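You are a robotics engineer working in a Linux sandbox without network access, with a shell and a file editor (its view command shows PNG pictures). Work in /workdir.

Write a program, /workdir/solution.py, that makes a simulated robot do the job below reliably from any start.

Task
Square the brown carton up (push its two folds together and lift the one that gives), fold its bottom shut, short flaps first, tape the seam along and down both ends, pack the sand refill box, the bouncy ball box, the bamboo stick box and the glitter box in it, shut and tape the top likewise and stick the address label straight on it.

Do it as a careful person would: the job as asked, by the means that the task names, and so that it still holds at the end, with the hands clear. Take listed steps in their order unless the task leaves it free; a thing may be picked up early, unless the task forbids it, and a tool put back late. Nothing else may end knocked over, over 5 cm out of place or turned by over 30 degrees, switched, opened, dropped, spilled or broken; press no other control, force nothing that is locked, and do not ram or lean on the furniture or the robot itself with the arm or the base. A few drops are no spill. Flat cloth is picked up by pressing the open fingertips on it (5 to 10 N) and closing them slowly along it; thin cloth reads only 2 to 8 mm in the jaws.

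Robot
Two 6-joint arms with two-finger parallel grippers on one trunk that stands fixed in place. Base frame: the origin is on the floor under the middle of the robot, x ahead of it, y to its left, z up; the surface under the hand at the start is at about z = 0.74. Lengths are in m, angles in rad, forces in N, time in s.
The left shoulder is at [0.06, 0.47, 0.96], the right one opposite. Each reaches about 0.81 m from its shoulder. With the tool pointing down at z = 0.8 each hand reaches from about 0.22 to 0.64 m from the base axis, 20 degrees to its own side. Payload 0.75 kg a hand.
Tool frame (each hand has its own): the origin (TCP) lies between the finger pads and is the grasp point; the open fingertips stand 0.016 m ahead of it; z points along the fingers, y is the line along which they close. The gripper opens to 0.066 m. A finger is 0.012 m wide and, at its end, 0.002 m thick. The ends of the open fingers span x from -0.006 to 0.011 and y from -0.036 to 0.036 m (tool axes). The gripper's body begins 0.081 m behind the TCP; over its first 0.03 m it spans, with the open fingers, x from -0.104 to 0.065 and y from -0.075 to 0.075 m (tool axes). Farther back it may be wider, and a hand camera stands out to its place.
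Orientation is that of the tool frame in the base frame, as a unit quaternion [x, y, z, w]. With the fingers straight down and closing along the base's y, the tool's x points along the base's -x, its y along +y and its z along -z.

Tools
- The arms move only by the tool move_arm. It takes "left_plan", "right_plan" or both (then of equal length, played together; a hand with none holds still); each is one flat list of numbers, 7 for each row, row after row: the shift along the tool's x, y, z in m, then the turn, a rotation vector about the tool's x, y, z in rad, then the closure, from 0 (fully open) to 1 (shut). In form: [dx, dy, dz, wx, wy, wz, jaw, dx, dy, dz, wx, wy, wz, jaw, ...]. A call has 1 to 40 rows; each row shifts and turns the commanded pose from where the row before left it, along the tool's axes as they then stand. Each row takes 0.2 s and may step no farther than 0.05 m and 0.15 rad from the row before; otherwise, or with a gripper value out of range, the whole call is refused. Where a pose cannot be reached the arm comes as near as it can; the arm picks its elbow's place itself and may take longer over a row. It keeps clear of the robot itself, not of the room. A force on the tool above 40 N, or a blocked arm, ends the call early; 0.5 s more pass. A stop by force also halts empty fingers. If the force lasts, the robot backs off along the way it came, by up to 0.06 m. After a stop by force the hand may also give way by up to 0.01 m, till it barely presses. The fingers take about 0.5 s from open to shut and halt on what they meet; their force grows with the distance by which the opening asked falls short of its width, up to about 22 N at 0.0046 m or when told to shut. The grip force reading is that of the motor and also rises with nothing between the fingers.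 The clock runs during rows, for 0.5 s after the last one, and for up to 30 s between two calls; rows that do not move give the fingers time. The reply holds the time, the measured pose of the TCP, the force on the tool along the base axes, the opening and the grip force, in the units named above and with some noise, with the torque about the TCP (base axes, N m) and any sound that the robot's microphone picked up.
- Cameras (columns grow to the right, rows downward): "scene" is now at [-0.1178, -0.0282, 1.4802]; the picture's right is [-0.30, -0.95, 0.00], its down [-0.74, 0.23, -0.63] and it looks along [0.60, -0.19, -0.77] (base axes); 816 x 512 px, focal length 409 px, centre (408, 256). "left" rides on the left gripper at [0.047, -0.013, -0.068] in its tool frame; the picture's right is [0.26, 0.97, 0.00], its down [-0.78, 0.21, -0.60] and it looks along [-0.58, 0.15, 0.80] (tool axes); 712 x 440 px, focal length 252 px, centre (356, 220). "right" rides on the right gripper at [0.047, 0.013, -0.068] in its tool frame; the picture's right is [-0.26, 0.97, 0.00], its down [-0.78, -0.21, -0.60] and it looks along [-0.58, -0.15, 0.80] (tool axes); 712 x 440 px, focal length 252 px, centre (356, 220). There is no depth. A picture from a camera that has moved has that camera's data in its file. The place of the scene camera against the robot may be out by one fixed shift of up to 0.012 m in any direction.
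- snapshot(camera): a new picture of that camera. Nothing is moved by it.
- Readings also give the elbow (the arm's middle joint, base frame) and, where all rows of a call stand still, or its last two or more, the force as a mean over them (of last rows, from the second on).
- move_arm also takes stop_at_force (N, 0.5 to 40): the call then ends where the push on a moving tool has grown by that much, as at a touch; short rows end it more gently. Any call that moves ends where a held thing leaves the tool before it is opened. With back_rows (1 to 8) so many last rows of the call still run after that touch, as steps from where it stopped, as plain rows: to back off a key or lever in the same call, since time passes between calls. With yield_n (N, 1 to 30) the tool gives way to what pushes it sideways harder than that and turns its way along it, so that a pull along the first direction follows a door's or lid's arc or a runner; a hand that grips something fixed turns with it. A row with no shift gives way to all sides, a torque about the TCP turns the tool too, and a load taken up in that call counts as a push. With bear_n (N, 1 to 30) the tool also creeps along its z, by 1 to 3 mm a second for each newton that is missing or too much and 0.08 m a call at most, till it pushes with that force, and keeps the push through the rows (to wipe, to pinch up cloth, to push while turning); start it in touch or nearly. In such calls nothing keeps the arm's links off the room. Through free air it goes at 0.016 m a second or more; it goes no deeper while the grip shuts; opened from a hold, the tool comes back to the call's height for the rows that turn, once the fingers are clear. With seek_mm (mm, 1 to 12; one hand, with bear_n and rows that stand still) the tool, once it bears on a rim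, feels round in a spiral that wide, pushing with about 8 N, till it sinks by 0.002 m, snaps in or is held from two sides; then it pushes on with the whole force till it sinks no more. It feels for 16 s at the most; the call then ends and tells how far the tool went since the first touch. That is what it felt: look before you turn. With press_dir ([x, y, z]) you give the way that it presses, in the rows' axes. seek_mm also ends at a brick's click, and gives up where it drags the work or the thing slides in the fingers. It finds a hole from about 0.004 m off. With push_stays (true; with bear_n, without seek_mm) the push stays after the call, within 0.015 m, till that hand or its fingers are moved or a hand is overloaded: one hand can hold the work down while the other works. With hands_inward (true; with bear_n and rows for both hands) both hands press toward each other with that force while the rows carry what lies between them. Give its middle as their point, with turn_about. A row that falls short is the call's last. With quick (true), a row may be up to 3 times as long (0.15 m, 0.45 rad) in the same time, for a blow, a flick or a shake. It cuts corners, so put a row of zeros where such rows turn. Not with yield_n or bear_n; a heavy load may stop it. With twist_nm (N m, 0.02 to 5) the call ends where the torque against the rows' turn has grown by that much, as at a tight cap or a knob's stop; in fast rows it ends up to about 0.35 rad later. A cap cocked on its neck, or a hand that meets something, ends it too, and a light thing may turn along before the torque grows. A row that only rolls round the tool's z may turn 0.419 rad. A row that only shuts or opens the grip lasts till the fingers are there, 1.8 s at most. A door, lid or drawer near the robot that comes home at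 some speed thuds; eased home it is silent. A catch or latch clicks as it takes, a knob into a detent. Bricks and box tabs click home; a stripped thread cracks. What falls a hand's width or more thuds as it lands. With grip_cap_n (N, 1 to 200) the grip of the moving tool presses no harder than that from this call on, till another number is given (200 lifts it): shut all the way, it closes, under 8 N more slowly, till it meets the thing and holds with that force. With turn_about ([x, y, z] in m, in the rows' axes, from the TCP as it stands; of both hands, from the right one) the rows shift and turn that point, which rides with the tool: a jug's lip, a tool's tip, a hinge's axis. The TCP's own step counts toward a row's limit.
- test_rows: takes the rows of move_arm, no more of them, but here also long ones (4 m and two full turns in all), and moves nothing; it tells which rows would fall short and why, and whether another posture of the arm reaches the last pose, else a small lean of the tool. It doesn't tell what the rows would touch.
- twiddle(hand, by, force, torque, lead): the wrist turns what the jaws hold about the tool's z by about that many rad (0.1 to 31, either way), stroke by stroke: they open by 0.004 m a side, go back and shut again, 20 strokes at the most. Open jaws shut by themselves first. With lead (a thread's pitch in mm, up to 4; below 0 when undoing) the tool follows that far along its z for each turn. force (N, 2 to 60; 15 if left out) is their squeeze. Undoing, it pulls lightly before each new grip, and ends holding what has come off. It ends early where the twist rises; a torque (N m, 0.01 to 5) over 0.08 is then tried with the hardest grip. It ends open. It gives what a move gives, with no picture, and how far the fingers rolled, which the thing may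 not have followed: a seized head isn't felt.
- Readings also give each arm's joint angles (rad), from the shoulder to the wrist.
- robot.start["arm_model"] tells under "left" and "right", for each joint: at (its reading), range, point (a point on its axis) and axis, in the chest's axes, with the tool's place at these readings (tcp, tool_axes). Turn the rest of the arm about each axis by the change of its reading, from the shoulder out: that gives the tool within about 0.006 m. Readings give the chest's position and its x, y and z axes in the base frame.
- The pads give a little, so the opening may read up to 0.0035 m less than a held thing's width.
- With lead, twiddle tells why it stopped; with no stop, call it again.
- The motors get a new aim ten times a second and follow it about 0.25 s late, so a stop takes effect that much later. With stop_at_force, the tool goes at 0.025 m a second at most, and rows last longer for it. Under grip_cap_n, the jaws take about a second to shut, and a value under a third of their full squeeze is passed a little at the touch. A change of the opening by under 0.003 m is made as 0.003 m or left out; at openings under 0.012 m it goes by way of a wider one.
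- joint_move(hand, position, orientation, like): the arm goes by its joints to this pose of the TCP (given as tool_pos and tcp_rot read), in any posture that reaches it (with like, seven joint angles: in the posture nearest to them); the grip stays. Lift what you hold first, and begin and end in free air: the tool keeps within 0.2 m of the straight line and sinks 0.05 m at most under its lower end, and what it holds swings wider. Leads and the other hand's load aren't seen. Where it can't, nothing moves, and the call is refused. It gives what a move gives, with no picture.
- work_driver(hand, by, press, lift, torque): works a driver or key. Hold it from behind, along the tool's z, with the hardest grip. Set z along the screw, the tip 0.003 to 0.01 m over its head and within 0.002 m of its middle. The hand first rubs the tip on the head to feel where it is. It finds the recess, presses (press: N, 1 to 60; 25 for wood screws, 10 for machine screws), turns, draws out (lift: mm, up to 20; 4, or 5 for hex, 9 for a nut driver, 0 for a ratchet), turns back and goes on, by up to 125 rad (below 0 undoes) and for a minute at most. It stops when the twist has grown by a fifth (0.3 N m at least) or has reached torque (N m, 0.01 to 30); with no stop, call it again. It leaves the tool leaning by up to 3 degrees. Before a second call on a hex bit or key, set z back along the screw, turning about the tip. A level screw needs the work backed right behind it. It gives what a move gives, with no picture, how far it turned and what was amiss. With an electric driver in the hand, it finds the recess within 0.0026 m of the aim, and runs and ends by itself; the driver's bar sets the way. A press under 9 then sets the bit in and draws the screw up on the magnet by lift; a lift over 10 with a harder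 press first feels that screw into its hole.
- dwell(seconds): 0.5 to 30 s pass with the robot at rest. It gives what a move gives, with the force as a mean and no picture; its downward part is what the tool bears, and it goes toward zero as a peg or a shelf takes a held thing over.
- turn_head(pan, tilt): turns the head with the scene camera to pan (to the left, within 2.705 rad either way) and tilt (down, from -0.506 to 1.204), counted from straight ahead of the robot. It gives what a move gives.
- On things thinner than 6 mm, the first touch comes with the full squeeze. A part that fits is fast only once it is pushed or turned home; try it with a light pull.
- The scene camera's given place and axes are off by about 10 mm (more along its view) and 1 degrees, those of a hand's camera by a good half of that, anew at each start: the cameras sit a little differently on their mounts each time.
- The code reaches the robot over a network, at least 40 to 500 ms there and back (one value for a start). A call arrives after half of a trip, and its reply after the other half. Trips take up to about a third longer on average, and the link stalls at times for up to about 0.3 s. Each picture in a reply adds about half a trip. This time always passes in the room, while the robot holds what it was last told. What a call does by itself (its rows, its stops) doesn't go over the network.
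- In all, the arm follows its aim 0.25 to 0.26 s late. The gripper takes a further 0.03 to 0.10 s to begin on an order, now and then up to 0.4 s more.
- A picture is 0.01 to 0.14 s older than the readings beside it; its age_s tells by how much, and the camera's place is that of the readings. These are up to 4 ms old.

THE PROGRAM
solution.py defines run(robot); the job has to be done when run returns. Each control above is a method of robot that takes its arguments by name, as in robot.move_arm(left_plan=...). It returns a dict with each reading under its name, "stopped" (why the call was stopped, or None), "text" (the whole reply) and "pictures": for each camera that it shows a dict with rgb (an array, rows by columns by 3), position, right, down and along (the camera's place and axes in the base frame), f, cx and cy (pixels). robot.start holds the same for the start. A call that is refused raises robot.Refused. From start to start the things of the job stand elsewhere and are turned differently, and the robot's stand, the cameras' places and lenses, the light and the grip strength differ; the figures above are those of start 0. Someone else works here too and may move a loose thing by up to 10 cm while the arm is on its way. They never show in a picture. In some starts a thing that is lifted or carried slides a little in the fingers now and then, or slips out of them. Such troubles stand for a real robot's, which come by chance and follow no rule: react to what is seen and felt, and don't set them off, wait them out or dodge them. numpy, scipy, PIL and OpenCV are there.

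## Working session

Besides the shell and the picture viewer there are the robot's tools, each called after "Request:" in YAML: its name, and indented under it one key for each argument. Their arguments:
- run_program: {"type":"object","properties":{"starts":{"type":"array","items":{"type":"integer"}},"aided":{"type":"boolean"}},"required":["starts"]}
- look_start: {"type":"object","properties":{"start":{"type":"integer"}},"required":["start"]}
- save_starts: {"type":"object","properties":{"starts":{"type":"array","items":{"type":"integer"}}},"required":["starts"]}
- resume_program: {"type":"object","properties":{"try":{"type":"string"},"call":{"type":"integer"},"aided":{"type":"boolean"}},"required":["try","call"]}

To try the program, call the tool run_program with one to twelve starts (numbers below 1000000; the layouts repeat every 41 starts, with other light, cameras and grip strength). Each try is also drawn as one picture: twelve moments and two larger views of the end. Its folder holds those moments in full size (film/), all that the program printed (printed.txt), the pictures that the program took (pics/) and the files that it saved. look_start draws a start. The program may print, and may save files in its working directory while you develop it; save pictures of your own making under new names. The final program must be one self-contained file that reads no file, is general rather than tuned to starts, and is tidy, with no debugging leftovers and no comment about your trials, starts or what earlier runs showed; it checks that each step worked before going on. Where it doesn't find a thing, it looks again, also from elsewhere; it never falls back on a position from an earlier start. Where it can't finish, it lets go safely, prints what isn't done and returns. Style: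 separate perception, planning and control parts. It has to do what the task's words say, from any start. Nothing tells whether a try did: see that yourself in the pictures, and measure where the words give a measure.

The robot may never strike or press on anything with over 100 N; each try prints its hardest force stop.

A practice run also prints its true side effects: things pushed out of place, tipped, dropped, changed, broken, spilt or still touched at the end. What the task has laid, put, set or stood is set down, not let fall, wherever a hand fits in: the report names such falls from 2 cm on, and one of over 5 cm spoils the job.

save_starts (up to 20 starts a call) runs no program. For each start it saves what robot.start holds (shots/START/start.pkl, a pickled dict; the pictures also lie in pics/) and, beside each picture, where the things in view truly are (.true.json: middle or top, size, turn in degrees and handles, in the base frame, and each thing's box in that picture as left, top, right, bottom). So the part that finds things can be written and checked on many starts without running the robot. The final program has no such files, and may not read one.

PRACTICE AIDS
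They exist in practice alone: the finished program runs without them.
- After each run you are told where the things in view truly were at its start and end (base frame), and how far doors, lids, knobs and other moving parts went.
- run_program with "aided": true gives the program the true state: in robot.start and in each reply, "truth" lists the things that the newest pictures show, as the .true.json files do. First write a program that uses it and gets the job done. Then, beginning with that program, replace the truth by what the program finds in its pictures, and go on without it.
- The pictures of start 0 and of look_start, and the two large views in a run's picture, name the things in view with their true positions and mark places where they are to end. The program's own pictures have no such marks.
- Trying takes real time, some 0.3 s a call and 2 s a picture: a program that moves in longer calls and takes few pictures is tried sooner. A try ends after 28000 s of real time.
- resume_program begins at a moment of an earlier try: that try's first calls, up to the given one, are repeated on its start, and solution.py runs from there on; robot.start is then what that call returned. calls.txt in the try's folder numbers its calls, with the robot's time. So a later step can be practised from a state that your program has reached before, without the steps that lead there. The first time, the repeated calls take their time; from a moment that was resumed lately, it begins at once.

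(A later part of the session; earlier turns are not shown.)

```bash
cd /workdir && cat src/plan.py src/xlib.py
```

```text
# ---------------------------------------------------------- motion planning

HAND_BALLS = np.array(
    [[0, s * y, z, r] for s in (1, -1) for y, z, r in ((0.033, 0.012, 0.005), (0.04, -0.03, 0.018), (0.055, -0.10, 0.024))]
    + [[0, 0, 0.012, 0.005], [0, 0, -0.105, 0.03], [0, 0, -0.15, 0.036], [0, 0, -0.2, 0.045],
       [0.05, 0, -0.08, 0.018], [-0.05, 0, -0.105, 0.022], [-0.082, 0, -0.11, 0.028]])
SINGULAR = 0.22


def block(frame, low, high):
    """A box-shaped obstacle, given by two corners in a frame."""
    low, high = np.array(low, float), np.array(high, float)
    return inv(frame @ pose((low + high) / 2)), (high - low) / 2


PLATFORM = block(np.eye(4), (-0.5, -0.7, 0), (0.195, 0.7, 0.835))


def arm_balls(hand, q, load=None):
    """Balls (x, y, z, radius) that cover hand, forearm and what the hand holds."""
    T, elbow, wrist, _ = chain(hand, q)
    own = HAND_BALLS if load is None else np.vstack([HAND_BALLS, load])
    forearm = [[*(wrist + (elbow - wrist) * s), 0.04] for s in (0.25, 0.5, 0.75, 1)]
    return np.vstack([np.column_stack([apply(T, own[:, :3]), own[:, 3]]), forearm])


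def clearance(balls, blocks):
    """The least distance between balls and obstacles."""
    least = np.inf
    for into, half in blocks:
        out = np.abs(apply(into, balls[:, :3])) - half
        distance = np.linalg.norm(np.maximum(out, 0), axis=1) + np.minimum(out.max(axis=1), 0)
        least = min(least, (distance - balls[:, 3]).min())
    return least


def separation(a, b):
    return (np.linalg.norm(a[:, None, :3] - b[None, :, :3], axis=2) - a[:, None, 3] - b[None, :, 3]).min()


def ease(q):
    """How far (rad) a posture keeps from the joints' ends, the stretched elbow and the straight wrist."""
    return min((q - JOINT_LOW).min(), (JOINT_HIGH - q).min(), abs(q[4]) - SINGULAR + 0.05, (q[2] - 0.33) / 2)


def follow(hand, poses, q):
    """Joint angles along straight lines through the poses, beginning at q; None if the arm cannot follow."""
    way = [q]
    for T in (T for A, B in zip(poses, poses[1:]) for T in steps(A, B)):
        q = inverse(hand, T, way[-1])
        if q is None or np.abs(q - way[-1]).max() > 0.7 or q[4] * way[-1][4] < 0:
            return None
        way.append(q)
    return way


def best_start(hand, poses, near):
    """Merit and first joint angles of the best posture for a run of poses; (-inf, None) if there is none."""
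    best = (-np.inf, None)
    for q in postures(hand, poses[0]):
        way = follow(hand, poses, q)
        if way is not None and min(map(ease, way)) > 0:
            merit = min(min(map(ease, way)), 0.25) - 0.01 * np.abs(q - near).sum() - 0.03 * (q[4] * near[4] < 0)
            best = max(best, (merit, q), key=lambda b: b[0])
    return best


def between(corners, step=0.07):
    """Joint angles along straight lines in joint space."""
    return [corners[0]] + [a + (b - a) * s for a, b in zip(corners, corners[1:])
                           for s in np.linspace(0, 1, 2 + int(np.abs(b - a).max() / step))[1:]]


def free_way(hand, start, goal, blocks, other, load=None, wanted=0.025):
    """Corners of a joint path that keeps clear of the obstacles and of the other arm's balls."""
    def room(q):
        balls = arm_balls(hand, q, load)
        return min(clearance(balls, blocks), separation(balls, other) - 0.01)

    def raised(q, by):
        return np.clip(q + by * vec(0, -1, 0.25, 0, 0, 0), JOINT_LOW + 0.05, JOINT_HIGH - 0.05)

    def risen(q, by):
        way = follow(hand, [forward(hand, q), shifted(forward(hand, q), by * EZ)], q)
        return way[-1] if way and ease(way[-1]) > 0 else raised(q, 2.2 * by)

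    ends = room(start), room(goal)
    lifts = sorted(((a, b, c) for a in (0, 0.06, 0.14) for b in (0, 0.06, 0.14) for c in (0, 0.3, 0.7)),
                   key=lambda k: k[0] + k[1] + 0.4 * k[2])
    best = (-np.inf, None)
    for a, b, c in lifts:
        first, last = risen(start, a), risen(goal, b)
        middle = [raised((first + last) / 2, c)]
        if start[4] * goal[4] < 0:
            middle = [np.r_[middle[0][:4], (SINGULAR + 0.05) * np.sign(q[4]), middle[0][5]] for q in (start, goal)]
        corners = [start, first, *middle, last, goal]
        way = np.array(between(corners))
        moved = [np.abs(way - q).max(axis=1) for q in (start, goal)]
        needed = np.minimum(wanted, np.minimum(ends[0] + 0.04 * moved[0], ends[1] + 0.04 * moved[1]) - 0.004)
        spare = min(room(q) - n for q, n in zip(way, needed))
        best = max(best, (spare, corners), key=lambda k: k[0])
        if spare >= 0:
            break
    if best[0] < -0.025:
        raise Trouble(f"there is no free way for the {hand} arm")
    return best[1]


STIFFNESS = vec(200, 200, 300, 60, 60, 20)


def pushing(hand, q, point, force):
    """The aim with which a point of the tool, held up at posture q, pushes with a force."""
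    T, elbow, wrist, joint_axes = chain(hand, q)
    levers = apply(T, point) - np.array([SHOULDER[hand]] * 2 + [elbow] + [wrist] * 3)
    return q + np.cross(joint_axes, levers) @ force / STIFFNESS
import time, json, pickle, signal, os, threading
np.set_printoptions(precision=3, suppress=True, linewidth=200)
WATCH=500
import builtins
def print(*a,**k):
    if 'MOCK' in os.environ: builtins.print(*a,**k)
    else:
        with open('log.txt','a') as f: builtins.print(*a,**k,file=f)
def watchdog(seconds):
    def bark(*a): raise SystemError('watchdog')
    signal.signal(signal.SIGALRM,bark); signal.alarm(int(seconds))
    t=threading.Timer(seconds+30,lambda:os._exit(3)); t.daemon=True; t.start()
OFF12={'left':vec(16,-1,-12,-50,15,25)/1000,'right':vec(-14,0,-7,31,20,4)/1000}
OFFS={12:OFF12,21:{'left':vec(11,-9,5,-67,-28,-71)/1000,'right':vec(8,-13,26,13,-66,30)/1000},24:{'left':vec(-9,8,-17,41,20,-82)/1000,'right':vec(-13,-4,1,24,4,24)/1000}}
def which(robot):
    p=robot.start['left_tool_pos']; return min({12:[0.332,0.1246,1.0051],21:[0.3764,0.183,0.9949],24:[0.3148,0.1625,1.0773]}.items(),key=lambda kv:np.linalg.norm(vec(*kv[1])-p))[0]
def down(yaw): return rot_z(yaw)@axes(-EZ,EY)
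SH={'brown carton':'C','left':'L','right':'R','front':'F','back':'B',' bottom flap':'b',' top flap':'t',' wall':'w',' ':''}
def short(n):
    for k,v in SH.items(): n=n.replace(k,v)
    return n
class X(Rig):
    def __init__(s,robot,off=OFF12):
        watchdog(WATCH); Rig.__init__(s,robot); s.v=False; s.truth=robot.start.get('truth'); s.n=0
        for h in HANDS: s.set_offset(h,off[h])
        s.seen={t['name']:t for c in ('scene','left','right') for t in json.load(open(f'/workdir/shots/12/pics/000_{c}.true.json'))['things']}; s.seen.update({t['name']:t for t in s.truth or []})
    saved={}; heard=''
    def _call(s,rows,options):
        r=Rig._call(s,rows,options); s.saved[s.reading['t']]=pickle.dumps({h:dict(a.__dict__) for h,a in s.arms.items()})
        pickle.dump(s.saved,open('arms.pkl','wb'))
        for l in s.reading.get('text','').split('\n'):
            if 'heard' in l: print('   t%.1f'%s.reading['t'],l); s.heard+=l
        if s.v or r:
            out='t%.1f'%s.reading['t']
            for h in rows[0]:
                T=s.pose(h); out+=' %s %s e%s F%s op%.0f'%(h[0],np.round(T[:3,3]*1000).astype(int),np.round((T[:3,3]-s.aim(h)[:3,3])*1000).astype(int),np.round(s.force(h)).astype(int),s.opening(h)*1000)
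            print(' '.join(out.split()),(r or '')[:110],*[f'{k}:{v}' for k,v in s.reading.items() if not k.startswith(('left','right','chest','head','t','pic','stopped'))])
        return r
    def load(s,f):
        D=pickle.load(open('/workdir/runs/'+f+'/arms.pkl','rb')); t=s.reading['t']
        k=min(D,key=lambda x:abs(x-t+0.2)); print('resume at',t,k); s.saved.update({x:v for x,v in D.items() if x<=k})
        for h,d in pickle.loads(D[k]).items(): s.arms[h].__dict__.update(d)
        if 'MOCK' in os.environ:
            for h in HANDS: s.robot.T[h]=s.arms[h].command; s.robot.q[h]=s.arms[h].aim-s.arms[h].offset
            s.reading=s.robot.move_arm(**{h+'_plan':[0]*6+[s.arms[h].jaw] for h in HANDS})
    def snap(s,c='scene'):
        o=s.robot.snapshot(camera=c); s.truth=o.get('truth')
        s.seen.update({t['name']:t for t in s.truth or []}); return o['pictures'][c]
    def thing(s,n): return s.seen.get(n)
    def state(s,c='scene',also=()):
        s.snap(c); out='  > '
        for t in sorted(s.truth or [],key=lambda t:t['name']):
            n=t['name']
            if 'now' in t: out+='%s%.0f '%(short(n)[1:],t['now'])
            elif n=='brown carton' or any(k in n for k in also): out+='%s%s y%s t%s '%(short(n),t.get('centre'),t.get('yaw'),t.get('tilt'))
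        print('t%.0f'%s.reading['t'],out,*[h[0]+str(np.round(s.pose(h)[:3,3]*1000).astype(int))+'F'+str(np.round(s.force(h)).astype(int)) for h in HANDS])
def movebox(a,name,to,yaw2,h='left'):
    t=a.thing(name); c=np.array(t['centre']); yaw=wrap(rad(t['yaw']+90),np.pi)
    u=unit((c-SHOULDER[h])*[1,1,0]); R=turn(np.cross(u,EZ)*rad(18))@down(yaw); a.set_jaw(h,1)
    a.swing(**{h:pose(c+[0,0,0.12],R)}); a.go(**{h:pose(c+[0,0,0.045],R)}); a.settle(h)
    a.go(**{h:pose(c+[0,0,0.005],R)}); a.grip(**{h:0}); z=c[2]+0.005; R2=rot_z(yaw2-yaw)@R
    a.play(**{h:a.line(h,pose(c+[0,0,0.08],R),pose([*to,z+0.08],R2),pose([*to,z+0.002],R2))})
    a.grip(**{h:1}); a.go(**{h:pose([*to,z+0.12],R2)})
def lean(t,side): return axes([0,side*np.sin(rad(t)),-np.cos(rad(t))],[0,1,0])
ROLLER=vec(0.235,-0.0335,0)
def gunframe(a):
    g=a.thing('red tape gun'); return pose(g['handles'][0],rot_z(rad(g['yaw'])))
def gungrasp(t=40,along=0.05,flip=-1): return pose([along,0,0.003],axes([np.sin(rad(t)),0,-np.cos(rad(t))],[0,flip,0]))
def takegun(a,H):
    T=gunframe(a)@H
    a.set_jaw('right',1); a.swing(right=shifted(T,[0,0,0.1])); a.go(right=shifted(T,[0,0,0.04])); a.settle('right')
    a.go(right=T); a.settle('right'); a.grip(right=0); a.go(right=shifted(T,[0,0,0.08]),shift=0.02); return T
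def gunat(p,s,pitch,up=EZ):
    s=unit(s); c,n=np.cos(rad(pitch)),np.sin(rad(pitch)); x=-up*c-s*n; y=-s*c+up*n
    R=np.column_stack([x,y,np.cross(x,y)]); return pose(np.asarray(p,float)-R@ROLLER,R)
def gunerr(a,H):
    g=a.thing('red tape gun'); G=a.pose('right')@inv(H)
    return 'gun centre err',np.round(G[:3,:3].T@(g['centre']-apply(G,[0.0938,0.0169,0]))*1000),'handle',np.round(G[:3,:3].T@(g['handles'][0]-G[:3,3])*1000),'roller',np.round(apply(G,ROLLER)*1000)
CAM={'left':pose([0.047,-0.013,-0.068],np.array([[0.26,0.97,0],[-0.78,0.21,-0.6],[-0.58,0.15,0.8]]).T),'right':pose([0.047,0.013,-0.068],np.array([[-0.26,0.97,0],[-0.78,-0.21,-0.6],[-0.58,-0.15,0.8]]).T)}
for h in CAM: CAM[h][:3,:3]=turn(turn_of(CAM[h][:3,:3]))
def opened(a): return a.thing('brown carton left wall')['now']>4 or a.thing('brown carton back wall')['now']<176
def gun_up(a,T):
    q=a.arms['right'].aim.copy(); q[1:3]=-0.1,2.0; q[4]=0.6; a.jump('right',q)
    a.play(right=a.sweep('right',[p for p in postures('right',T) if p[4]>0][0]))
TH=0.0035
def part_centres(th,fl):
    """centres in the frame at the front wall's middle: x to top flaps, y to left fold, z inward"""
    c,s=np.cos(th),np.sin(th); e=vec(0,-c,s); n=vec(0,s,c); A=vec(0,0.1,TH/2); D=vec(0,-0.1,TH/2)
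    W={'front':(vec(0,0,0),EZ,0.0505),'left':(A+0.07*e+n*TH/2,-n,0.047),'right':(D+0.07*e-n*TH/2,n,0.047),'back':(0.14*e+vec(0,0,TH),-EZ,0.0505)}
    out={}
    for w,(p,inward,h) in W.items():
        out['brown carton'+('' if w=='front' else f' {w} wall')]=p
        for end,sg in(('top',1),('bottom',-1)):
            k=f'brown carton {w} {end} flap'; f=rad(fl.get(k,0)); out[k]=p+sg*EX*(h+0.035*np.cos(f))+inward*0.035*np.sin(f)
    return out
def carton(a,cams=('scene',)):
    """body frame (middle of the tube; x to top, y to left wall, z to back wall) and opening angle from the truth"""
    D={}
    for c in cams: a.snap(c); D.update({t['name']:t for t in a.truth if t['name'].startswith('brown carton') and 'inside' not in t['name']})
    th=[t['now'] if 'back' not in k else 180-t['now'] for k,t in D.items() if k.endswith('wall')]; th=rad(th[0]) if th else a.theta
    a.theta=th; fl={k:t['now'] for k,t in D.items() if 'flap' in k}; M=part_centres(th,fl)
    P=np.array([M[k] for k in D]); Q=np.array([D[k]['centre'] for k in D]); R=Rotation.align_vectors(Q-Q.mean(0),P-P.mean(0))[0].as_matrix()
    F=pose(Q.mean(0)-R@P.mean(0),R); err=np.abs(apply(F,P)-Q).max()
    B=F@pose([0,-0.07*np.cos(th),TH/2+0.07*np.sin(th)])
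    print('t%.0f'%a.reading['t'],'carton',np.round(B[:3,3]*1000).astype(int),'x',np.round(R[:,0],2),'y',np.round(R[:,1],2),'th %.0f'%deg(th),' '.join('%s%.0f'%(short(k)[1:],v) for k,v in sorted(fl.items()) if abs(v)>1),'n',len(D),'err %.0f'%(err*1000))
    return B,th
def ground(B,th):
    p=apply(B,[0,0.07*np.cos(th),-0.07*np.sin(th)]); return pose([p[0],p[1],0.74],rot_z(np.arctan2(-B[0,1],B[1,1])))
def at(p,R,point=(0,0,TIP)): return pose(np.asarray(p,float)-R@point,R)
def leanx(t,side): return axes([0,side*np.sin(rad(t)),-np.cos(rad(t))],[-side,0,0])
def pointing(d,tilt,x=None,y=None):
    """tool leaning by tilt toward the horizontal direction d; camera (+x) or closing direction given"""
    z=-EZ*np.cos(rad(tilt))-unit(d)*np.sin(rad(tilt)); return axes(z,np.cross(z,x) if y is None else y)
def hands(a): print('   ',*[h[0]+str(np.round(apply(a.pose(h),[0,0,TIP])*1000).astype(int))+'F'+str(np.round(a.force(h)).astype(int)) for h in HANDS])
NEAR,FAR=vec(-0.006,0,TIP),vec(0.006,0,TIP)
def squeeze(a,C,dz=0.0):
    a.set_jaw('left',1); a.set_jaw('right',1)
    def L(y,z,t=17): return C@at([0,y+0.012*np.cos(rad(17)),z],leanx(t,-1),FAR)
    def R(y,z): return C@at([0,y,z],leanx(17,1),NEAR)
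    def where(h): return apply(inv(C)@a.pose(h),NEAR)
    a.swing(left=L(0.11,0.06),right=R(-0.255,0.06)); a.go(left=L(0.106,0.012),right=R(-0.25,0.016)); a.settle('left','right')
    a.go(left=L(0.106,-0.006),right=R(-0.25,-0.003),shift=0.006); zl,zr=where('left')[2]-0.0035,where('right')[2]+0.005+dz; yl=0.106
    a.go(left=L(yl,zl-0.002),right=R(-0.25,zr)); a.settle('right',within=0.001)
    a.go(left=L(yl-0.008,zl-0.002),right=R(-0.214,zr),shift=0.008); yr=-0.214
    for k in range(5):
        if max(np.linalg.norm(a.force(h)) for h in HANDS)>28: break
        yr+=0.006; a.go(left=L(yl-0.008-0.002*k,zl-0.002),right=R(yr,zr))
    pl,pr=where('left'),where('right'); span=np.linalg.norm(pl-pr); over=yr-pr[1]; print('over',over,pl,pr); hands(a)
    def fold(th,part): return R(pr[1]+0.14*(1-np.cos(rad(th)))+part*over,zr+0.14*(np.sin(rad(th))-0.035))
    for k in ((4,1),(8,1),(14,0.95),(22,0.85),(30,0.7)):
        a.go(right=fold(*k),shift=0.004)
        if DEBUG: carton(a); hands(a)
    now=np.linalg.norm(where('left')-where('right')); print('span %.1f -> %.1f'%(span*1000,now*1000)); hands(a)
    if now>span-0.005:
        a.play(right=a.line('right',fold(15,0),fold(3,0),R(-0.26,0.012))); a.go(left=L(pl[1]+0.015,0.02)); return False
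    pl=where('left')
    def top(th,out=0): return R(pl[1]-0.194-0.14*np.cos(rad(th))-out,zr+0.14*(np.sin(rad(th))-0.035)-0.012*np.clip((th-35)/35,0,1))
    for th in (48,60,70,78): a.go(left=L(pl[1]-0.004,zl-0.003,17+23*(th-30)/50),right=top(th,-0.004),shift=0.012)
    carton(a); a.play(right=a.line('right',top(60,0.01),top(45,0.025))); a.go(left=L(pl[1]+0.025,0.03,35)); return True
DEBUG=True
def overbend(a,C,th,to=120):
    d=unit([-0.94,0.34,0]); RL=pointing(d,43,x=d); a.set_jaw('left',0); a.set_jaw('right',1)
    def L(x,z): return C@at([x,0.02,z],RL)
    def R(t,out=0,up=0): return C@at([0,-0.1035-0.14*np.cos(t)-out,0.0035+0.14*np.sin(t)-0.014+up],leanx(17,1),NEAR)
    a.prepare(blocks(a,C@pose([0,-0.07*np.cos(th),0.07*np.sin(th)]),th),left=[L(-0.15,0.04),L(-0.108,0.018),L(-0.108,-0.005)],right=[R(th,0.025),R(rad(125))]); a.go(left=L(-0.108,0.018))
    a.go(left=L(-0.108,-0.005),shift=0.008); hands(a)
    for k in range(3):
        a.play(right=a.line('right',*[R(t,-0.008) for t in np.linspace(th,rad(to),9)],shift=0.015)); carton(a); hands(a)
        a.play(right=a.line('right',R(rad(100)),R(rad(85),0.01),R(rad(70),0.02))); B,th=carton(a)
        if th>rad(87.5): break
        to+=min(12,0.7*(90-deg(th)))
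    a.play(left=a.line('left',L(-0.11,0.02),L(-0.15,0.04)),right=a.line('right',R(rad(70),0.03))); return carton(a)
def blocks(a,B=None,th=np.pi/2,ends=(0.1205,0.1205)):
    out=[PLATFORM,block(np.eye(4),(0.2,-1,0),(1,1,0.74)),block(np.eye(4),(0.70,-0.45,0),(1.2,0.1,1.2))]
    out+=[block(pose([0.634,0.13,0.74]),(-0.085,-0.06,0),(0.06,0.06,0.08))]
    for n,t in a.seen.items():
        if n.endswith(' box'): out.append(block(pose(t['centre'],rot_z(rad(t['yaw']))),(-0.025,-0.04,-0.02),(0.025,0.04,0.02)))
    if a.arms['right'].load is None: out.append(block(gunframe(a),(-0.06,-0.045,-0.03),(0.25,0.08,0.03)))
    if B is not None: w,h=0.1035+0.07*abs(np.cos(th)),0.07*np.sin(th)+0.0035; out.append(block(B,(-ends[0],-w,-h),(ends[1],w,h)))
    return out
def clamp(B,side,d,beta,out,flip=1):
    """open fingers on an end wall"""
    z=-side*EY*np.cos(rad(beta))-d*np.sin(rad(beta)); return B@at([0,side*(0.1035+out+0.006*abs(np.sin(rad(beta)))),0],axes(z,flip*np.cross(-side*EY,-d)))
def carry(a,B,frames,d,betas,ends=(0.1205,0.1205)):
    a.set_jaw('left',1); a.set_jaw('right',1); S={'left':1,'right':-1}; grab={'left':-0.005,'right':-0.014}
    F=[B]+frames; way=[(T,(i+(k+1)/len(W))) for i,(P,Q) in enumerate(zip(F,F[1:])) for W in [steps(P,Q,0.02,0.08)] for k,T in enumerate(W)]
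    def hold(h,T,s,out): return clamp(T,S[h],d,np.interp(s,[1,len(frames)-1],betas[h]),out)
    run={h:[hold(h,T,s,grab[h]) for T,s in way] for h in S}
    a.prepare(blocks(a,B,ends=ends),**{h:[hold(h,B,0,0.03)]+run[h]+[hold(h,F[-1],9,0.035)] for h in S})
    a.go(**{h:hold(h,B,0,0.012) for h in S}); a.settle(*HANDS)
    a.go(**{h:hold(h,B,0,grab[h]) for h in S},shift=0.006); hands(a)
    a.play(**{h:a.solve(h,run[h]) for h in S}); hands(a); carton(a)
    a.go(**{h:hold(h,F[-1],9,0.012) for h in S},shift=0.008); a.go(**{h:hold(h,F[-1],9,0.035) for h in S})
def rim(B):
    """frame on the upper rim of a standing carton: x along the seam toward the left, z up"""
    u=B[:3,1]*np.sign(B[1,1]); return pose(B[:3,3]+EZ*0.0505,rot_z(np.arctan2(u[1],u[0])))
def arc(out,half,drop,f,r,off=0.008):
    f=rad(f); return out*(half-r*np.sin(f)+off*np.cos(f))+EZ*(-drop+r*np.cos(f)+off*np.sin(f))
def shortflaps(a,B,th,to=132,hold=4,ends=(0.1205,0.1205)):
    S=rim(B); S=S@pose([0,0,0],rot_z(0)); a.set_jaw('left',1); a.set_jaw('right',1); sd={'left':1,'right':-1}
    def P(h,f,r=0.048,off=0.008): o=sd[h]*EX; return S@at(arc(o,0.1,0.0035,f,r,off),pointing(o,35,x=-o))
    way={h:[P(h,-25),P(h,0)]+[P(h,f) for f in np.linspace(10,to,12)] for h in sd}
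    a.prepare(blocks(a,B,th,ends),**way); a.settle(*HANDS)
    for i,j in ((1,3),(3,4),(4,6),(6,9),(9,14)): a.play(**{h:a.line(h,*way[h][i:j],shift=0.01) for h in sd}); carton(a); hands(a)
    a.robot.dwell(seconds=hold); carton(a)
    a.play(**{h:a.line(h,*[P(h,f) for f in (110,85,60,30,0,-20)],shift=0.02) for h in sd}); return carton(a)
def longflaps(a,B,th,hold=4):
    S=rim(B); a.set_jaw('left',0); a.set_jaw('right',0); sd={'left':-1,'right':1}; w=vec(0.1,1,0)
    def P(h,f,r=0.045,off=0.009): o=sd[h]*EY; return at(apply(S,arc(o,0.07,0,f,r,off)-sd[h]*0.012*EX),pointing(-sd[h]*w,42,x=sd[h]*w))
    way={h:[P(h,-30),P(h,0)]+[P(h,f) for f in np.linspace(10,94,9)] for h in sd}
    a.prepare(blocks(a,B,th),**way); a.settle(*HANDS)
    a.play(**{h:a.line(h,*way[h][1:6],shift=0.01) for h in sd}); carton(a); hands(a)
    a.play(**{h:a.line(h,*way[h][6:],shift=0.01) for h in sd}); carton(a); hands(a)
    for t in hold:
        a.robot.dwell(seconds=t); carton(a)
        a.play(**{h:a.line(h,*[P(h,f) for f in (70,45,20,0)],shift=0.02) for h in sd}); carton(a)
        if t!=hold[-1]: a.play(**{h:a.line(h,*way[h][3:],shift=0.015) for h in sd})
    a.robot.dwell(seconds=10); return carton(a)
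def longflaps2(a,B,th,trial=False):
    S=rim(B); a.set_jaw('left',0); sd={'left':-1,'right':1}
    def P(h,f,r=0.055,off=0.008,x=0.0,t=45):
        o=sd[h]*EY; w=S[:3,:3]@unit(o+vec(0.7 if h=='left' else 0,0,0)); return at(apply(S,arc(o,0.07175,0,f,r,off)+x*EX),pointing(w,t,x=-w))
    if trial:
        a.set_jaw('right',0); a.prepare(blocks(a,B,th),**{h:[P(h,f) for f in (-25,0,30,60,92)] for h in sd}); a.settle(*HANDS)
        for f in (8,16,22,28,34):
            a.go(**{h:P(h,f) for h in sd},shift=0.004); carton(a); hands(a)
            if np.linalg.norm(a.force('right'))>33: break
        a.robot.dwell(seconds=3); carton(a); a.go(**{h:P(h,-25) for h in sd}); B,th=carton(a)
        if 'MOCK' not in os.environ: S=rim(B)
    a.set_jaw('right',1)
    def Hd(z): return S@at([0,0.042,z],pointing(EY,3,x=-EY))
    L=lambda f,**k: P('left',f,x=0.05,**k)
    a.prepare(blocks(a,B,th),right=[Hd(0.09),Hd(-0.015)],left=[L(-25),L(0),L(30),L(60),L(92)]); a.go(right=Hd(0.03)); a.settle(*HANDS)
    a.go(right=Hd(-0.014),shift=0.008); carton(a); hands(a); a.snap('right')
    for f in (10,25,45): a.go(left=L(f),shift=0.008); carton(a); hands(a)
    a.play(left=a.line('left',L(60,r=0.052),L(80,r=0.048),L(98,r=0.045),shift=0.01)); carton(a); hands(a)
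    a.go(right=Hd(0.09)); carton(a)
    R=lambda f,**k: P('right',f,x=-0.03,**k)
    a.set_jaw('right',0); a.play(right=a.line('right',shifted(R(-25),0.04*EZ),R(-25))); a.settle('right')
    for F in ((0,15),(30,45),(60,80,98)): a.play(right=a.line('right',*[R(f,r=0.055-0.0001*f) for f in F],shift=0.01)); carton(a); hands(a)
    a.robot.dwell(seconds=6)
    a.play(**{h:a.line(h,*[G(f) for f in (70,40,10)],shift=0.02) for h,G in (('left',L),('right',R))}); return carton(a)
def longflaps3(a,B,th):
    S=rim(B); a.set_jaw('right',1); a.set_jaw('left',0.04)
    def L(g,back=0): return S@pose([0,-0.07175,0],rot_x(-rad(g)))@pose([0.078,0,0.047],pointing(EX,68,x=EX))@pose([0,0,-back])
    def Hd(z): return S@at([0,0.042,z],pointing(EY,3,x=-EY))
    def R(f,off=0.008,x=-0.02,t=45): return S@at(arc(EY,0.07175,0,f,0.055-0.0001*f,off)+x*EX,pointing(EY,t,x=-EY))
    a.prepare(blocks(a,B,th),right=[Hd(0.09),Hd(-0.015)],left=[L(0,0.06),L(0),L(25),L(50),L(72),L(55,0.06)]); a.go(right=Hd(0.03)); a.settle(*HANDS)
    a.go(left=L(0),shift=0.015); a.grip(left=0); carton(a)
    a.go(right=Hd(-0.014),shift=0.008); carton(a); hands(a)
    a.play(left=a.line('left',L(12),L(25),L(38),shift=0.008)); carton(a); hands(a)
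    a.go(right=Hd(0.09)); a.play(left=a.line('left',L(50),L(62),L(72),shift=0.008)); carton(a); hands(a)
    a.set_jaw('right',0); a.play(right=a.line('right',shifted(R(-25),0.04*EZ),R(-25))); a.settle('right')
    for F in ((0,15),(30,45),(60,80,98)): a.play(right=a.line('right',*[R(f) for f in F],shift=0.01)); carton(a); hands(a)
    a.go(left=L(58)); a.grip(left=0.03); a.go(left=L(55,0.06)); carton(a)
    a.robot.dwell(seconds=3)
    a.play(right=a.line('right',*[R(f) for f in (70,40,10)],shift=0.02)); return carton(a)

GUN_BALLS=np.array([[-0.045,0,0,0.02],[0.05,0,0,0.02],[0.12,0.02,0,0.04],[0.17,0.035,0,0.04],[0.18,-0.015,0,0.035],[0.225,-0.025,0,0.028]])
def fetch(a,H,bl):
    T=gunframe(a)@H; a.set_jaw('right',1)
    a.travel(bl,right=max(postures('right',T@pose([0,0,-0.07]),0.0),key=lambda q:q[4])); a.go(right=T@pose([0,0,-0.04])); a.settle('right')
    a.go(right=T,shift=0.015); a.settle('right'); a.grip(right=0); a.go(right=shifted(T,[0,0,0.08]),shift=0.02)
    a.arms['right'].load=np.column_stack([apply(inv(H),GUN_BALLS[:,:3]),GUN_BALLS[:,3]]); a.snap(); print(a.opening('right'),*gunerr(a,H)); return T
def extra(a,c='scene'):
    a.snap(c); print('t%.0f'%a.reading['t'],[{k:v for k,v in t.items() if k not in('box','foot_top_z')} for t in a.truth if not(t['name'].endswith((' box','wall','flap','label','gun','carton','inside')))],
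      ' '.join('%s%.0f'%(short(t['name'])[1:],t['now']) for t in a.truth if 'flap' in t['name'] and abs(t['now'])>6),[(t['centre'],t['yaw']) for t in a.truth if t['name']=='brown carton'])
```

```bash
cd /workdir && cat src/x21.py && echo ------- && cat src/x22.py && echo ---- && cat bx.sh lg.sh && cat mock.py && cat tp.py last.py mont.py
```

```text
def run(robot):
    a=X(robot); a.load('036_start12'); a.theta=rad(90)
    B=pose([0.376,-0.074,0.861],rot_z(rad(45.8))@rot_y(np.pi/2)); S=rim(B); H=gungrasp(); tipG=apply(inv(H),ROLLER)
    def G(x,z,p): return S@gunat([x,Y[0],z],EX,p)@H
    def L(z,x=0.06): return S@at([x,0,z],pointing(EX,66,x=EX))
    cur=[-0.14,-0.045,-12,0,0]; Y=[-0.001]
    def roll(*keys,step=0.006):
        K=[np.array(cur,float)]+[np.array(k,float) for k in keys]; cur[:]=keys[-1]
        W=[A+(Bq-A)*(i+1)/n for A,Bq in zip(K,K[1:]) for n in [max(1,int(np.ceil(max(np.abs(Bq-A)/[step,step,5,2,2]))))] for i in range(n)]
        Q=a.solve('right',[G(*w[:3]) for w in W])
        a.play(right=[pushing('right',q,tipG,S[:3,:3]@vec(w[3],0,w[4])) for q,w in zip(Q,W)]); R=show()
        if 'MOCK' not in os.environ: Y[0]=np.clip(Y[0]-0.6*R[1],-0.015,0.015)
        return R
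    def show():
        a.snap(); Gn=inv(S)@a.pose('right')@inv(H); R=apply(Gn,ROLLER); c=a.thing('brown carton')
        print('t%.0f'%a.reading['t'],np.array(cur),'at',np.round(R*1000),'Y%.0f'%(Y[0]*1000),'dq',np.round((a.joints('right')-a.arms['right'].aim)*1000),*gunerr(a,H)[1:4:2],c['centre'][:2]); return R
    a.go(left=L(-0.008),shift=0.006)
    roll((-0.15,-0.03,-55,0,0),step=0.02); roll((-0.125,-0.04,-55,0,0)); R=roll((-0.116,-0.04,-55,0,0),(-0.116,-0.04,-55,5,0))
    roll((-0.116,-0.022,-55,5,0)); R=roll((-0.116,-0.002,-55,5,0)); e=R[0]+0.012 if 'MOCK' not in os.environ else -0.1
    roll((-0.116,0.012,-52,2,0),(e-0.008,0.022,-40,0,0),(e+0.012,0.024,-5,0,0))
    roll((e+0.012,0.014,-2,0,0),(e+0.012,0.014,0,0,-6)); roll((-0.06,0.014,2,0,-6))
    a.go(left=L(0.05,0.12))
    d=unit([0.5,-1,0])
    def L2(z): return S@at([0.02,-0.054,z],pointing(d,52,x=-d))
    a.set_jaw('left',0); bl=blocks(a,B,ends=(0.052,0.1205))
    a.prepare(bl+[block(S,(-0.15,-0.035,0),(-0.03,0.035,0.3))],left=[L2(0.04),L2(0)]); a.snap('left'); a.go(left=L2(-0.011),shift=0.01)
    roll((0.02,0.014,10,0,-6),step=0.008); roll((0.095,0.014,22,0,-6),step=0.008); a.snap('left')
    roll((0.097,0.02,30,0,0),(0.112,0.022,55,0,0),(0.13,0.012,74,0,0),(0.13,-0.008,74,0,0))
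    roll((0.118,-0.008,74,0,0),(0.118,-0.008,74,-5,0)); roll((0.118,-0.024,74,-5,0)); roll((0.118,-0.042,74,-5,0))
    for p in (66,58,50,42):
        roll((0.118,-0.042,p,-2,0))
        if 'snap' in a.heard: break
    roll((0.14,-0.04,50,0,0),(0.16,0.06,34,0,0),step=0.02); a.go(left=L2(0.08)); a.snap('left')
    T=pose([0.379,-0.478,0.769],rot_z(rad(5)))@H
    a.travel(bl,right=max(postures('right',shifted(T,[0,0,0.08]),0.0),key=lambda q:q[4])); a.go(right=shifted(T,[0,0,0.015])); a.go(right=shifted(T,[0,0,0.001]),shift=0.005)
    a.grip(right=0.05); a.go(right=T@pose([0,0,-0.07])); a.arms['right'].load=None; a.state(also=['gun'])
    bl=blocks(a,B,ends=(0.052,0.1205)); w=unit([-1,0.6,0]); a.set_jaw('right',1); a.prepare(bl,right=[S@at([-0.13,0.03,0.04],pointing(w,25,x=w))]); a.snap('right')
    w=unit([1,-0.2,0]); a.set_jaw('left',1); a.prepare(bl,left=[S@at([0.14,0,0.03],pointing(w,35,x=w))]); a.snap('left')
-------
def run(robot):
    a=X(robot); a.load('043_start12'); a.theta=rad(90)
    B=pose([0.372,-0.071,0.861],rot_z(rad(45.8))@rot_y(np.pi/2)); S=rim(B); H=gungrasp(); tipG=apply(inv(H),ROLLER)
    def G(x,z,p): return S@gunat([x,Y[0],z],EX,p)@H
    cur=[0.091,0.014,22,0,-6]; Y=[-0.006]; d=unit([0.5,-1,0]); qL=a.arms['left'].aim
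    def L2(z): return S@at([0.016,-0.054,z],pointing(d,52,x=-d))
    def roll(*keys,step=0.006):
        K=[np.array(cur,float)]+[np.array(k,float) for k in keys]; cur[:]=keys[-1]
        W=[A+(Bq-A)*(i+1)/n for A,Bq in zip(K,K[1:]) for n in [max(1,int(np.ceil(max(np.abs(Bq-A)/[step,step,5,2,2]))))] for i in range(n)]
        Q=a.solve('right',[G(*w[:3]) for w in W])
        a.play(right=[pushing('right',q,tipG,S[:3,:3]@vec(w[3],0,w[4])) for q,w in zip(Q,W)],left=[pushing('left',qL,[0,0,TIP],S[:3,:3]@vec(-0.7*w[3],0,0)) for w in W]); R=show()
        if 'MOCK' not in os.environ: Y[0]=np.clip(Y[0]-0.6*R[1],-0.015,0.015)
        return R
    def show():
        a.snap(); Gn=inv(S)@a.pose('right')@inv(H); R=apply(Gn,ROLLER); c=a.thing('brown carton')
        print('t%.0f'%a.reading['t'],np.array(cur),'at',np.round(R*1000),'F',np.round(a.force('right')),'dq',np.round((a.joints('right')-a.arms['right'].aim)*1000),*gunerr(a,H)[1:4:2],c['centre'][:2]); return R
    roll((0.095,0.02,30,0,0),(0.112,0.022,48,0,0),(0.128,0.012,58,0,0),(0.128,-0.008,58,0,0))
    roll((0.116,-0.008,58,0,0),(0.116,-0.008,58,-5.5,0)); roll((0.116,-0.026,58,-5.5,0)); roll((0.116,-0.045,58,-5.5,0))
    for p in (48,42,36,30,24,18):
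        roll((0.116,-0.045,p,-1.5,0))
        if 'snap' in a.heard: break
    roll((0.14,-0.045,30,0,0),(0.16,0.06,30,0,0),step=0.02); a.go(left=L2(0.08)); a.snap('left')
    T=pose([0.379,-0.478,0.769],rot_z(rad(5)))@H; bl=blocks(a,B,ends=(0.052,0.1205))
    a.travel(bl,right=max(postures('right',shifted(T,[0,0,0.08]),0.0),key=lambda q:q[4])); a.go(right=shifted(T,[0,0,0.015])); a.go(right=shifted(T,[0,0,0.001]),shift=0.005)
    a.grip(right=0.05); a.go(right=T@pose([0,0,-0.07])); a.arms['right'].load=None; a.state(also=['gun'])
    bl=blocks(a,B,ends=(0.052,0.1205))
    w=unit([1,-0.2,0]); a.set_jaw('left',1); a.prepare(bl,left=[S@at([0.14,0,0.03],pointing(w,35,x=w))]); a.snap('left')
    def lab(): a.snap(); t=a.thing('address label'); print('t%.0f'%a.reading['t'],'label',t['centre'],t['size'],t['yaw'],t['tilt'],'hand',np.round(apply(a.pose('left'),[0,0,TIP])*1000),a.opening('left'),a.force('left'),(a.thing('label feeder') or {}).get('centre')); a.snap('left')
    E=vec(0.551,0.13,0.815); z=vec(np.cos(rad(25)),0,-np.sin(rad(25))); best=[]
    for s in (1,-1):
        R=axes(z,s*EZ); P=lambda x,dz=0,R=R: tip_at(E+[x,0,dz],R); way=[P(-0.03,0.05),P(-0.02),P(0.013),P(-0.05,0.03)]
        best.append((best_start('left',way,a.arms['left'].aim)[0],s,P,way))
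    print([b[:2] for b in best]); m,s,P,way=max(best,key=lambda b:b[0])
    a.set_jaw('left',0.03); a.prepare(bl,left=way); a.go(left=P(-0.015)); a.settle('left'); lab()
    a.go(left=P(0.013),shift=0.007); a.settle('left'); lab(); a.grip(left=0); lab()
    for k in ((0.0,0.003),(-0.03,0.01),(-0.06,0.03),(-0.1,0.08)): a.go(left=P(*k),shift=0.008); lab()
----
#!/bin/bash
cat src/kin.py src/ctl.py src/plan.py src/xlib.py "$@" > solution.py && python3 -c "import solution"
#!/bin/bash
cat runs/$1*/log.txt | sed 's/[BFLR][bt]-\?[01] //g; s/  */ /g' | cut -c1-${2:-200}
"""kinematic dry run: python3 mock.py START"""
import os,sys,pickle,json,numpy as np,importlib
from scipy.spatial.transform import Rotation
os.environ['MOCK']='1'
import solution as S
class Mock:
    class Refused(Exception): pass
    def __init__(s,n):
        s.start=pickle.load(open(f'shots/{n}/start.pkl','rb'))
        D={}
        for c in('scene','left','right'):
            for t in json.load(open(f'shots/{n}/pics/000_{c}.true.json'))['things']: D[t['name']]=t
        s.start['truth']=list(D.values()); s.t=float(os.environ.get('T0',0)); s.start['t']=s.t; s.o=dict(s.start); s.n=0
        s.T={h:S.pose(s.o[h+'_tool_pos'],Rotation.from_quat(s.o[h+'_tcp_rot']).as_matrix()) for h in('left','right')}
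        s.q={h:S.joints_of(s.o,h) for h in s.T}
    def move_arm(s,**kw):
        s.n+=1
        for h in s.T:
            if h+'_plan' not in kw: continue
            rows=np.array(kw[h+'_plan']).reshape(-1,7); assert 1<=len(rows)<=40
            for i,r in enumerate(rows):
                assert np.linalg.norm(r[:3])<=0.05 and np.linalg.norm(r[3:6])<=0.15,r
                s.T[h]=s.T[h]@S.pose(r[:3],S.turn(r[3:6]))
                q=S.inverse(h,s.T[h],s.q[h],0.0)
                if q is None: print('!! UNREACHABLE',h,'call',s.n,'row',i,s.T[h][:3,3].round(3),s.T[h][:3,2].round(2))
                else:
                    if np.abs(q-s.q[h]).max()>0.6: print('!! JUMP',h,'call',s.n,'row',i,s.q[h].round(2),q.round(2))
                    s.q[h]=q
            s.o[h+'_tool_pos']=list(s.T[h][:3,3]); s.o[h+'_tcp_rot']=list(Rotation.from_matrix(s.T[h][:3,:3]).as_quat())
            s.o[h+'_joint angles']=list(np.insert(s.q[h]*S.JOINT_SIGN[h],2,0)); s.o[h+'_opening']=round(0.066*(1-rows[-1,6]),3)
        s.t+=0.6+0.2*len(rows); s.o['t']=s.t
        return dict(s.o)
    def joint_move(s,hand,position,orientation,like):
        s.T[hand]=S.pose(position,Rotation.from_quat(orientation).as_matrix()); s.q[hand]=np.delete(like,2)*S.JOINT_SIGN[hand]; s.t+=2
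        return s.move_arm(**{hand+'_plan':[0]*6+[1-s.o[hand+'_opening']/0.066]})
    def snapshot(s,camera): return dict(s.o,truth=s.start['truth'])
    def __getattr__(s,k): return lambda **kw: dict(s.o)
if __name__=='__main__':
    import io,contextlib
    m=Mock(int(sys.argv[1])); b=io.StringIO()
    try:
        with contextlib.redirect_stdout(b): S.run(m)
    finally:
        L=b.getvalue().splitlines()
        print('\n'.join(L if len(sys.argv)>2 else [l for l in L if l.startswith('!!') or l.startswith('#')][:20])); print('mock t',round(m.t),'calls',m.n)
from PIL import Image
import glob,sys
r=sys.argv[1]; box=eval(sys.argv[2]) if len(sys.argv)>2 else (340,160,560,350)
s=sorted(glob.glob(f'runs/{r}*/pics/*scene.png')); idx=[int(i) for i in sys.argv[3:]] or range(-6,0)
w=460; h=int(w*(box[3]-box[1])/(box[2]-box[0])); W=Image.new('RGB',(3*w,h*((len(idx)+2)//3)))
for k,i in enumerate(idx): W.paste(Image.open(s[i]).crop(box).resize((w,h),Image.LANCZOS),((k%3)*w,(k//3)*h))
W.save('v/a.png')
"""last.py RUN cols scale idx... : montage of a run's pictures (indices into sorted pics after the start ones; negative ok)"""
import sys,glob
from mont import mont
r=sys.argv[1]; d=sorted(glob.glob(f'runs/{r}*'))[-1]
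f=[x for x in sorted(glob.glob(d+'/pics/*.png'))][3:]
sel=sys.argv[4:]
if sel and not sel[0].lstrip('-').isdigit(): f=[x for x in f if sel[0] in x]; sel=sel[1:]
if sel: f=[f[int(i)] for i in sel]
print([x.split('/')[-1][:-4] for x in f])
mont(f,int(sys.argv[2]),'v/a.png',float(sys.argv[3]))
import sys
from PIL import Image
def mont(files, cols, out, scale=1.0, crop=None):
    ims=[Image.open(f).convert('RGB') for f in files]
    if crop: ims=[i.crop(crop) for i in ims]
    w=int(max(i.width for i in ims)*scale);h=int(max(i.height for i in ims)*scale)
    rows=(len(ims)+cols-1)//cols
    M=Image.new('RGB',(w*cols,h*rows))
    for k,i in enumerate(ims):
        M.paste(i.resize((int(i.width*scale),int(i.height*scale)),Image.LANCZOS),((k%cols)*w,(k//cols)*h))
    M.save(out)
if __name__=='__main__':
    mont(sys.argv[4:],int(sys.argv[2]),sys.argv[1],float(sys.argv[3]))
```

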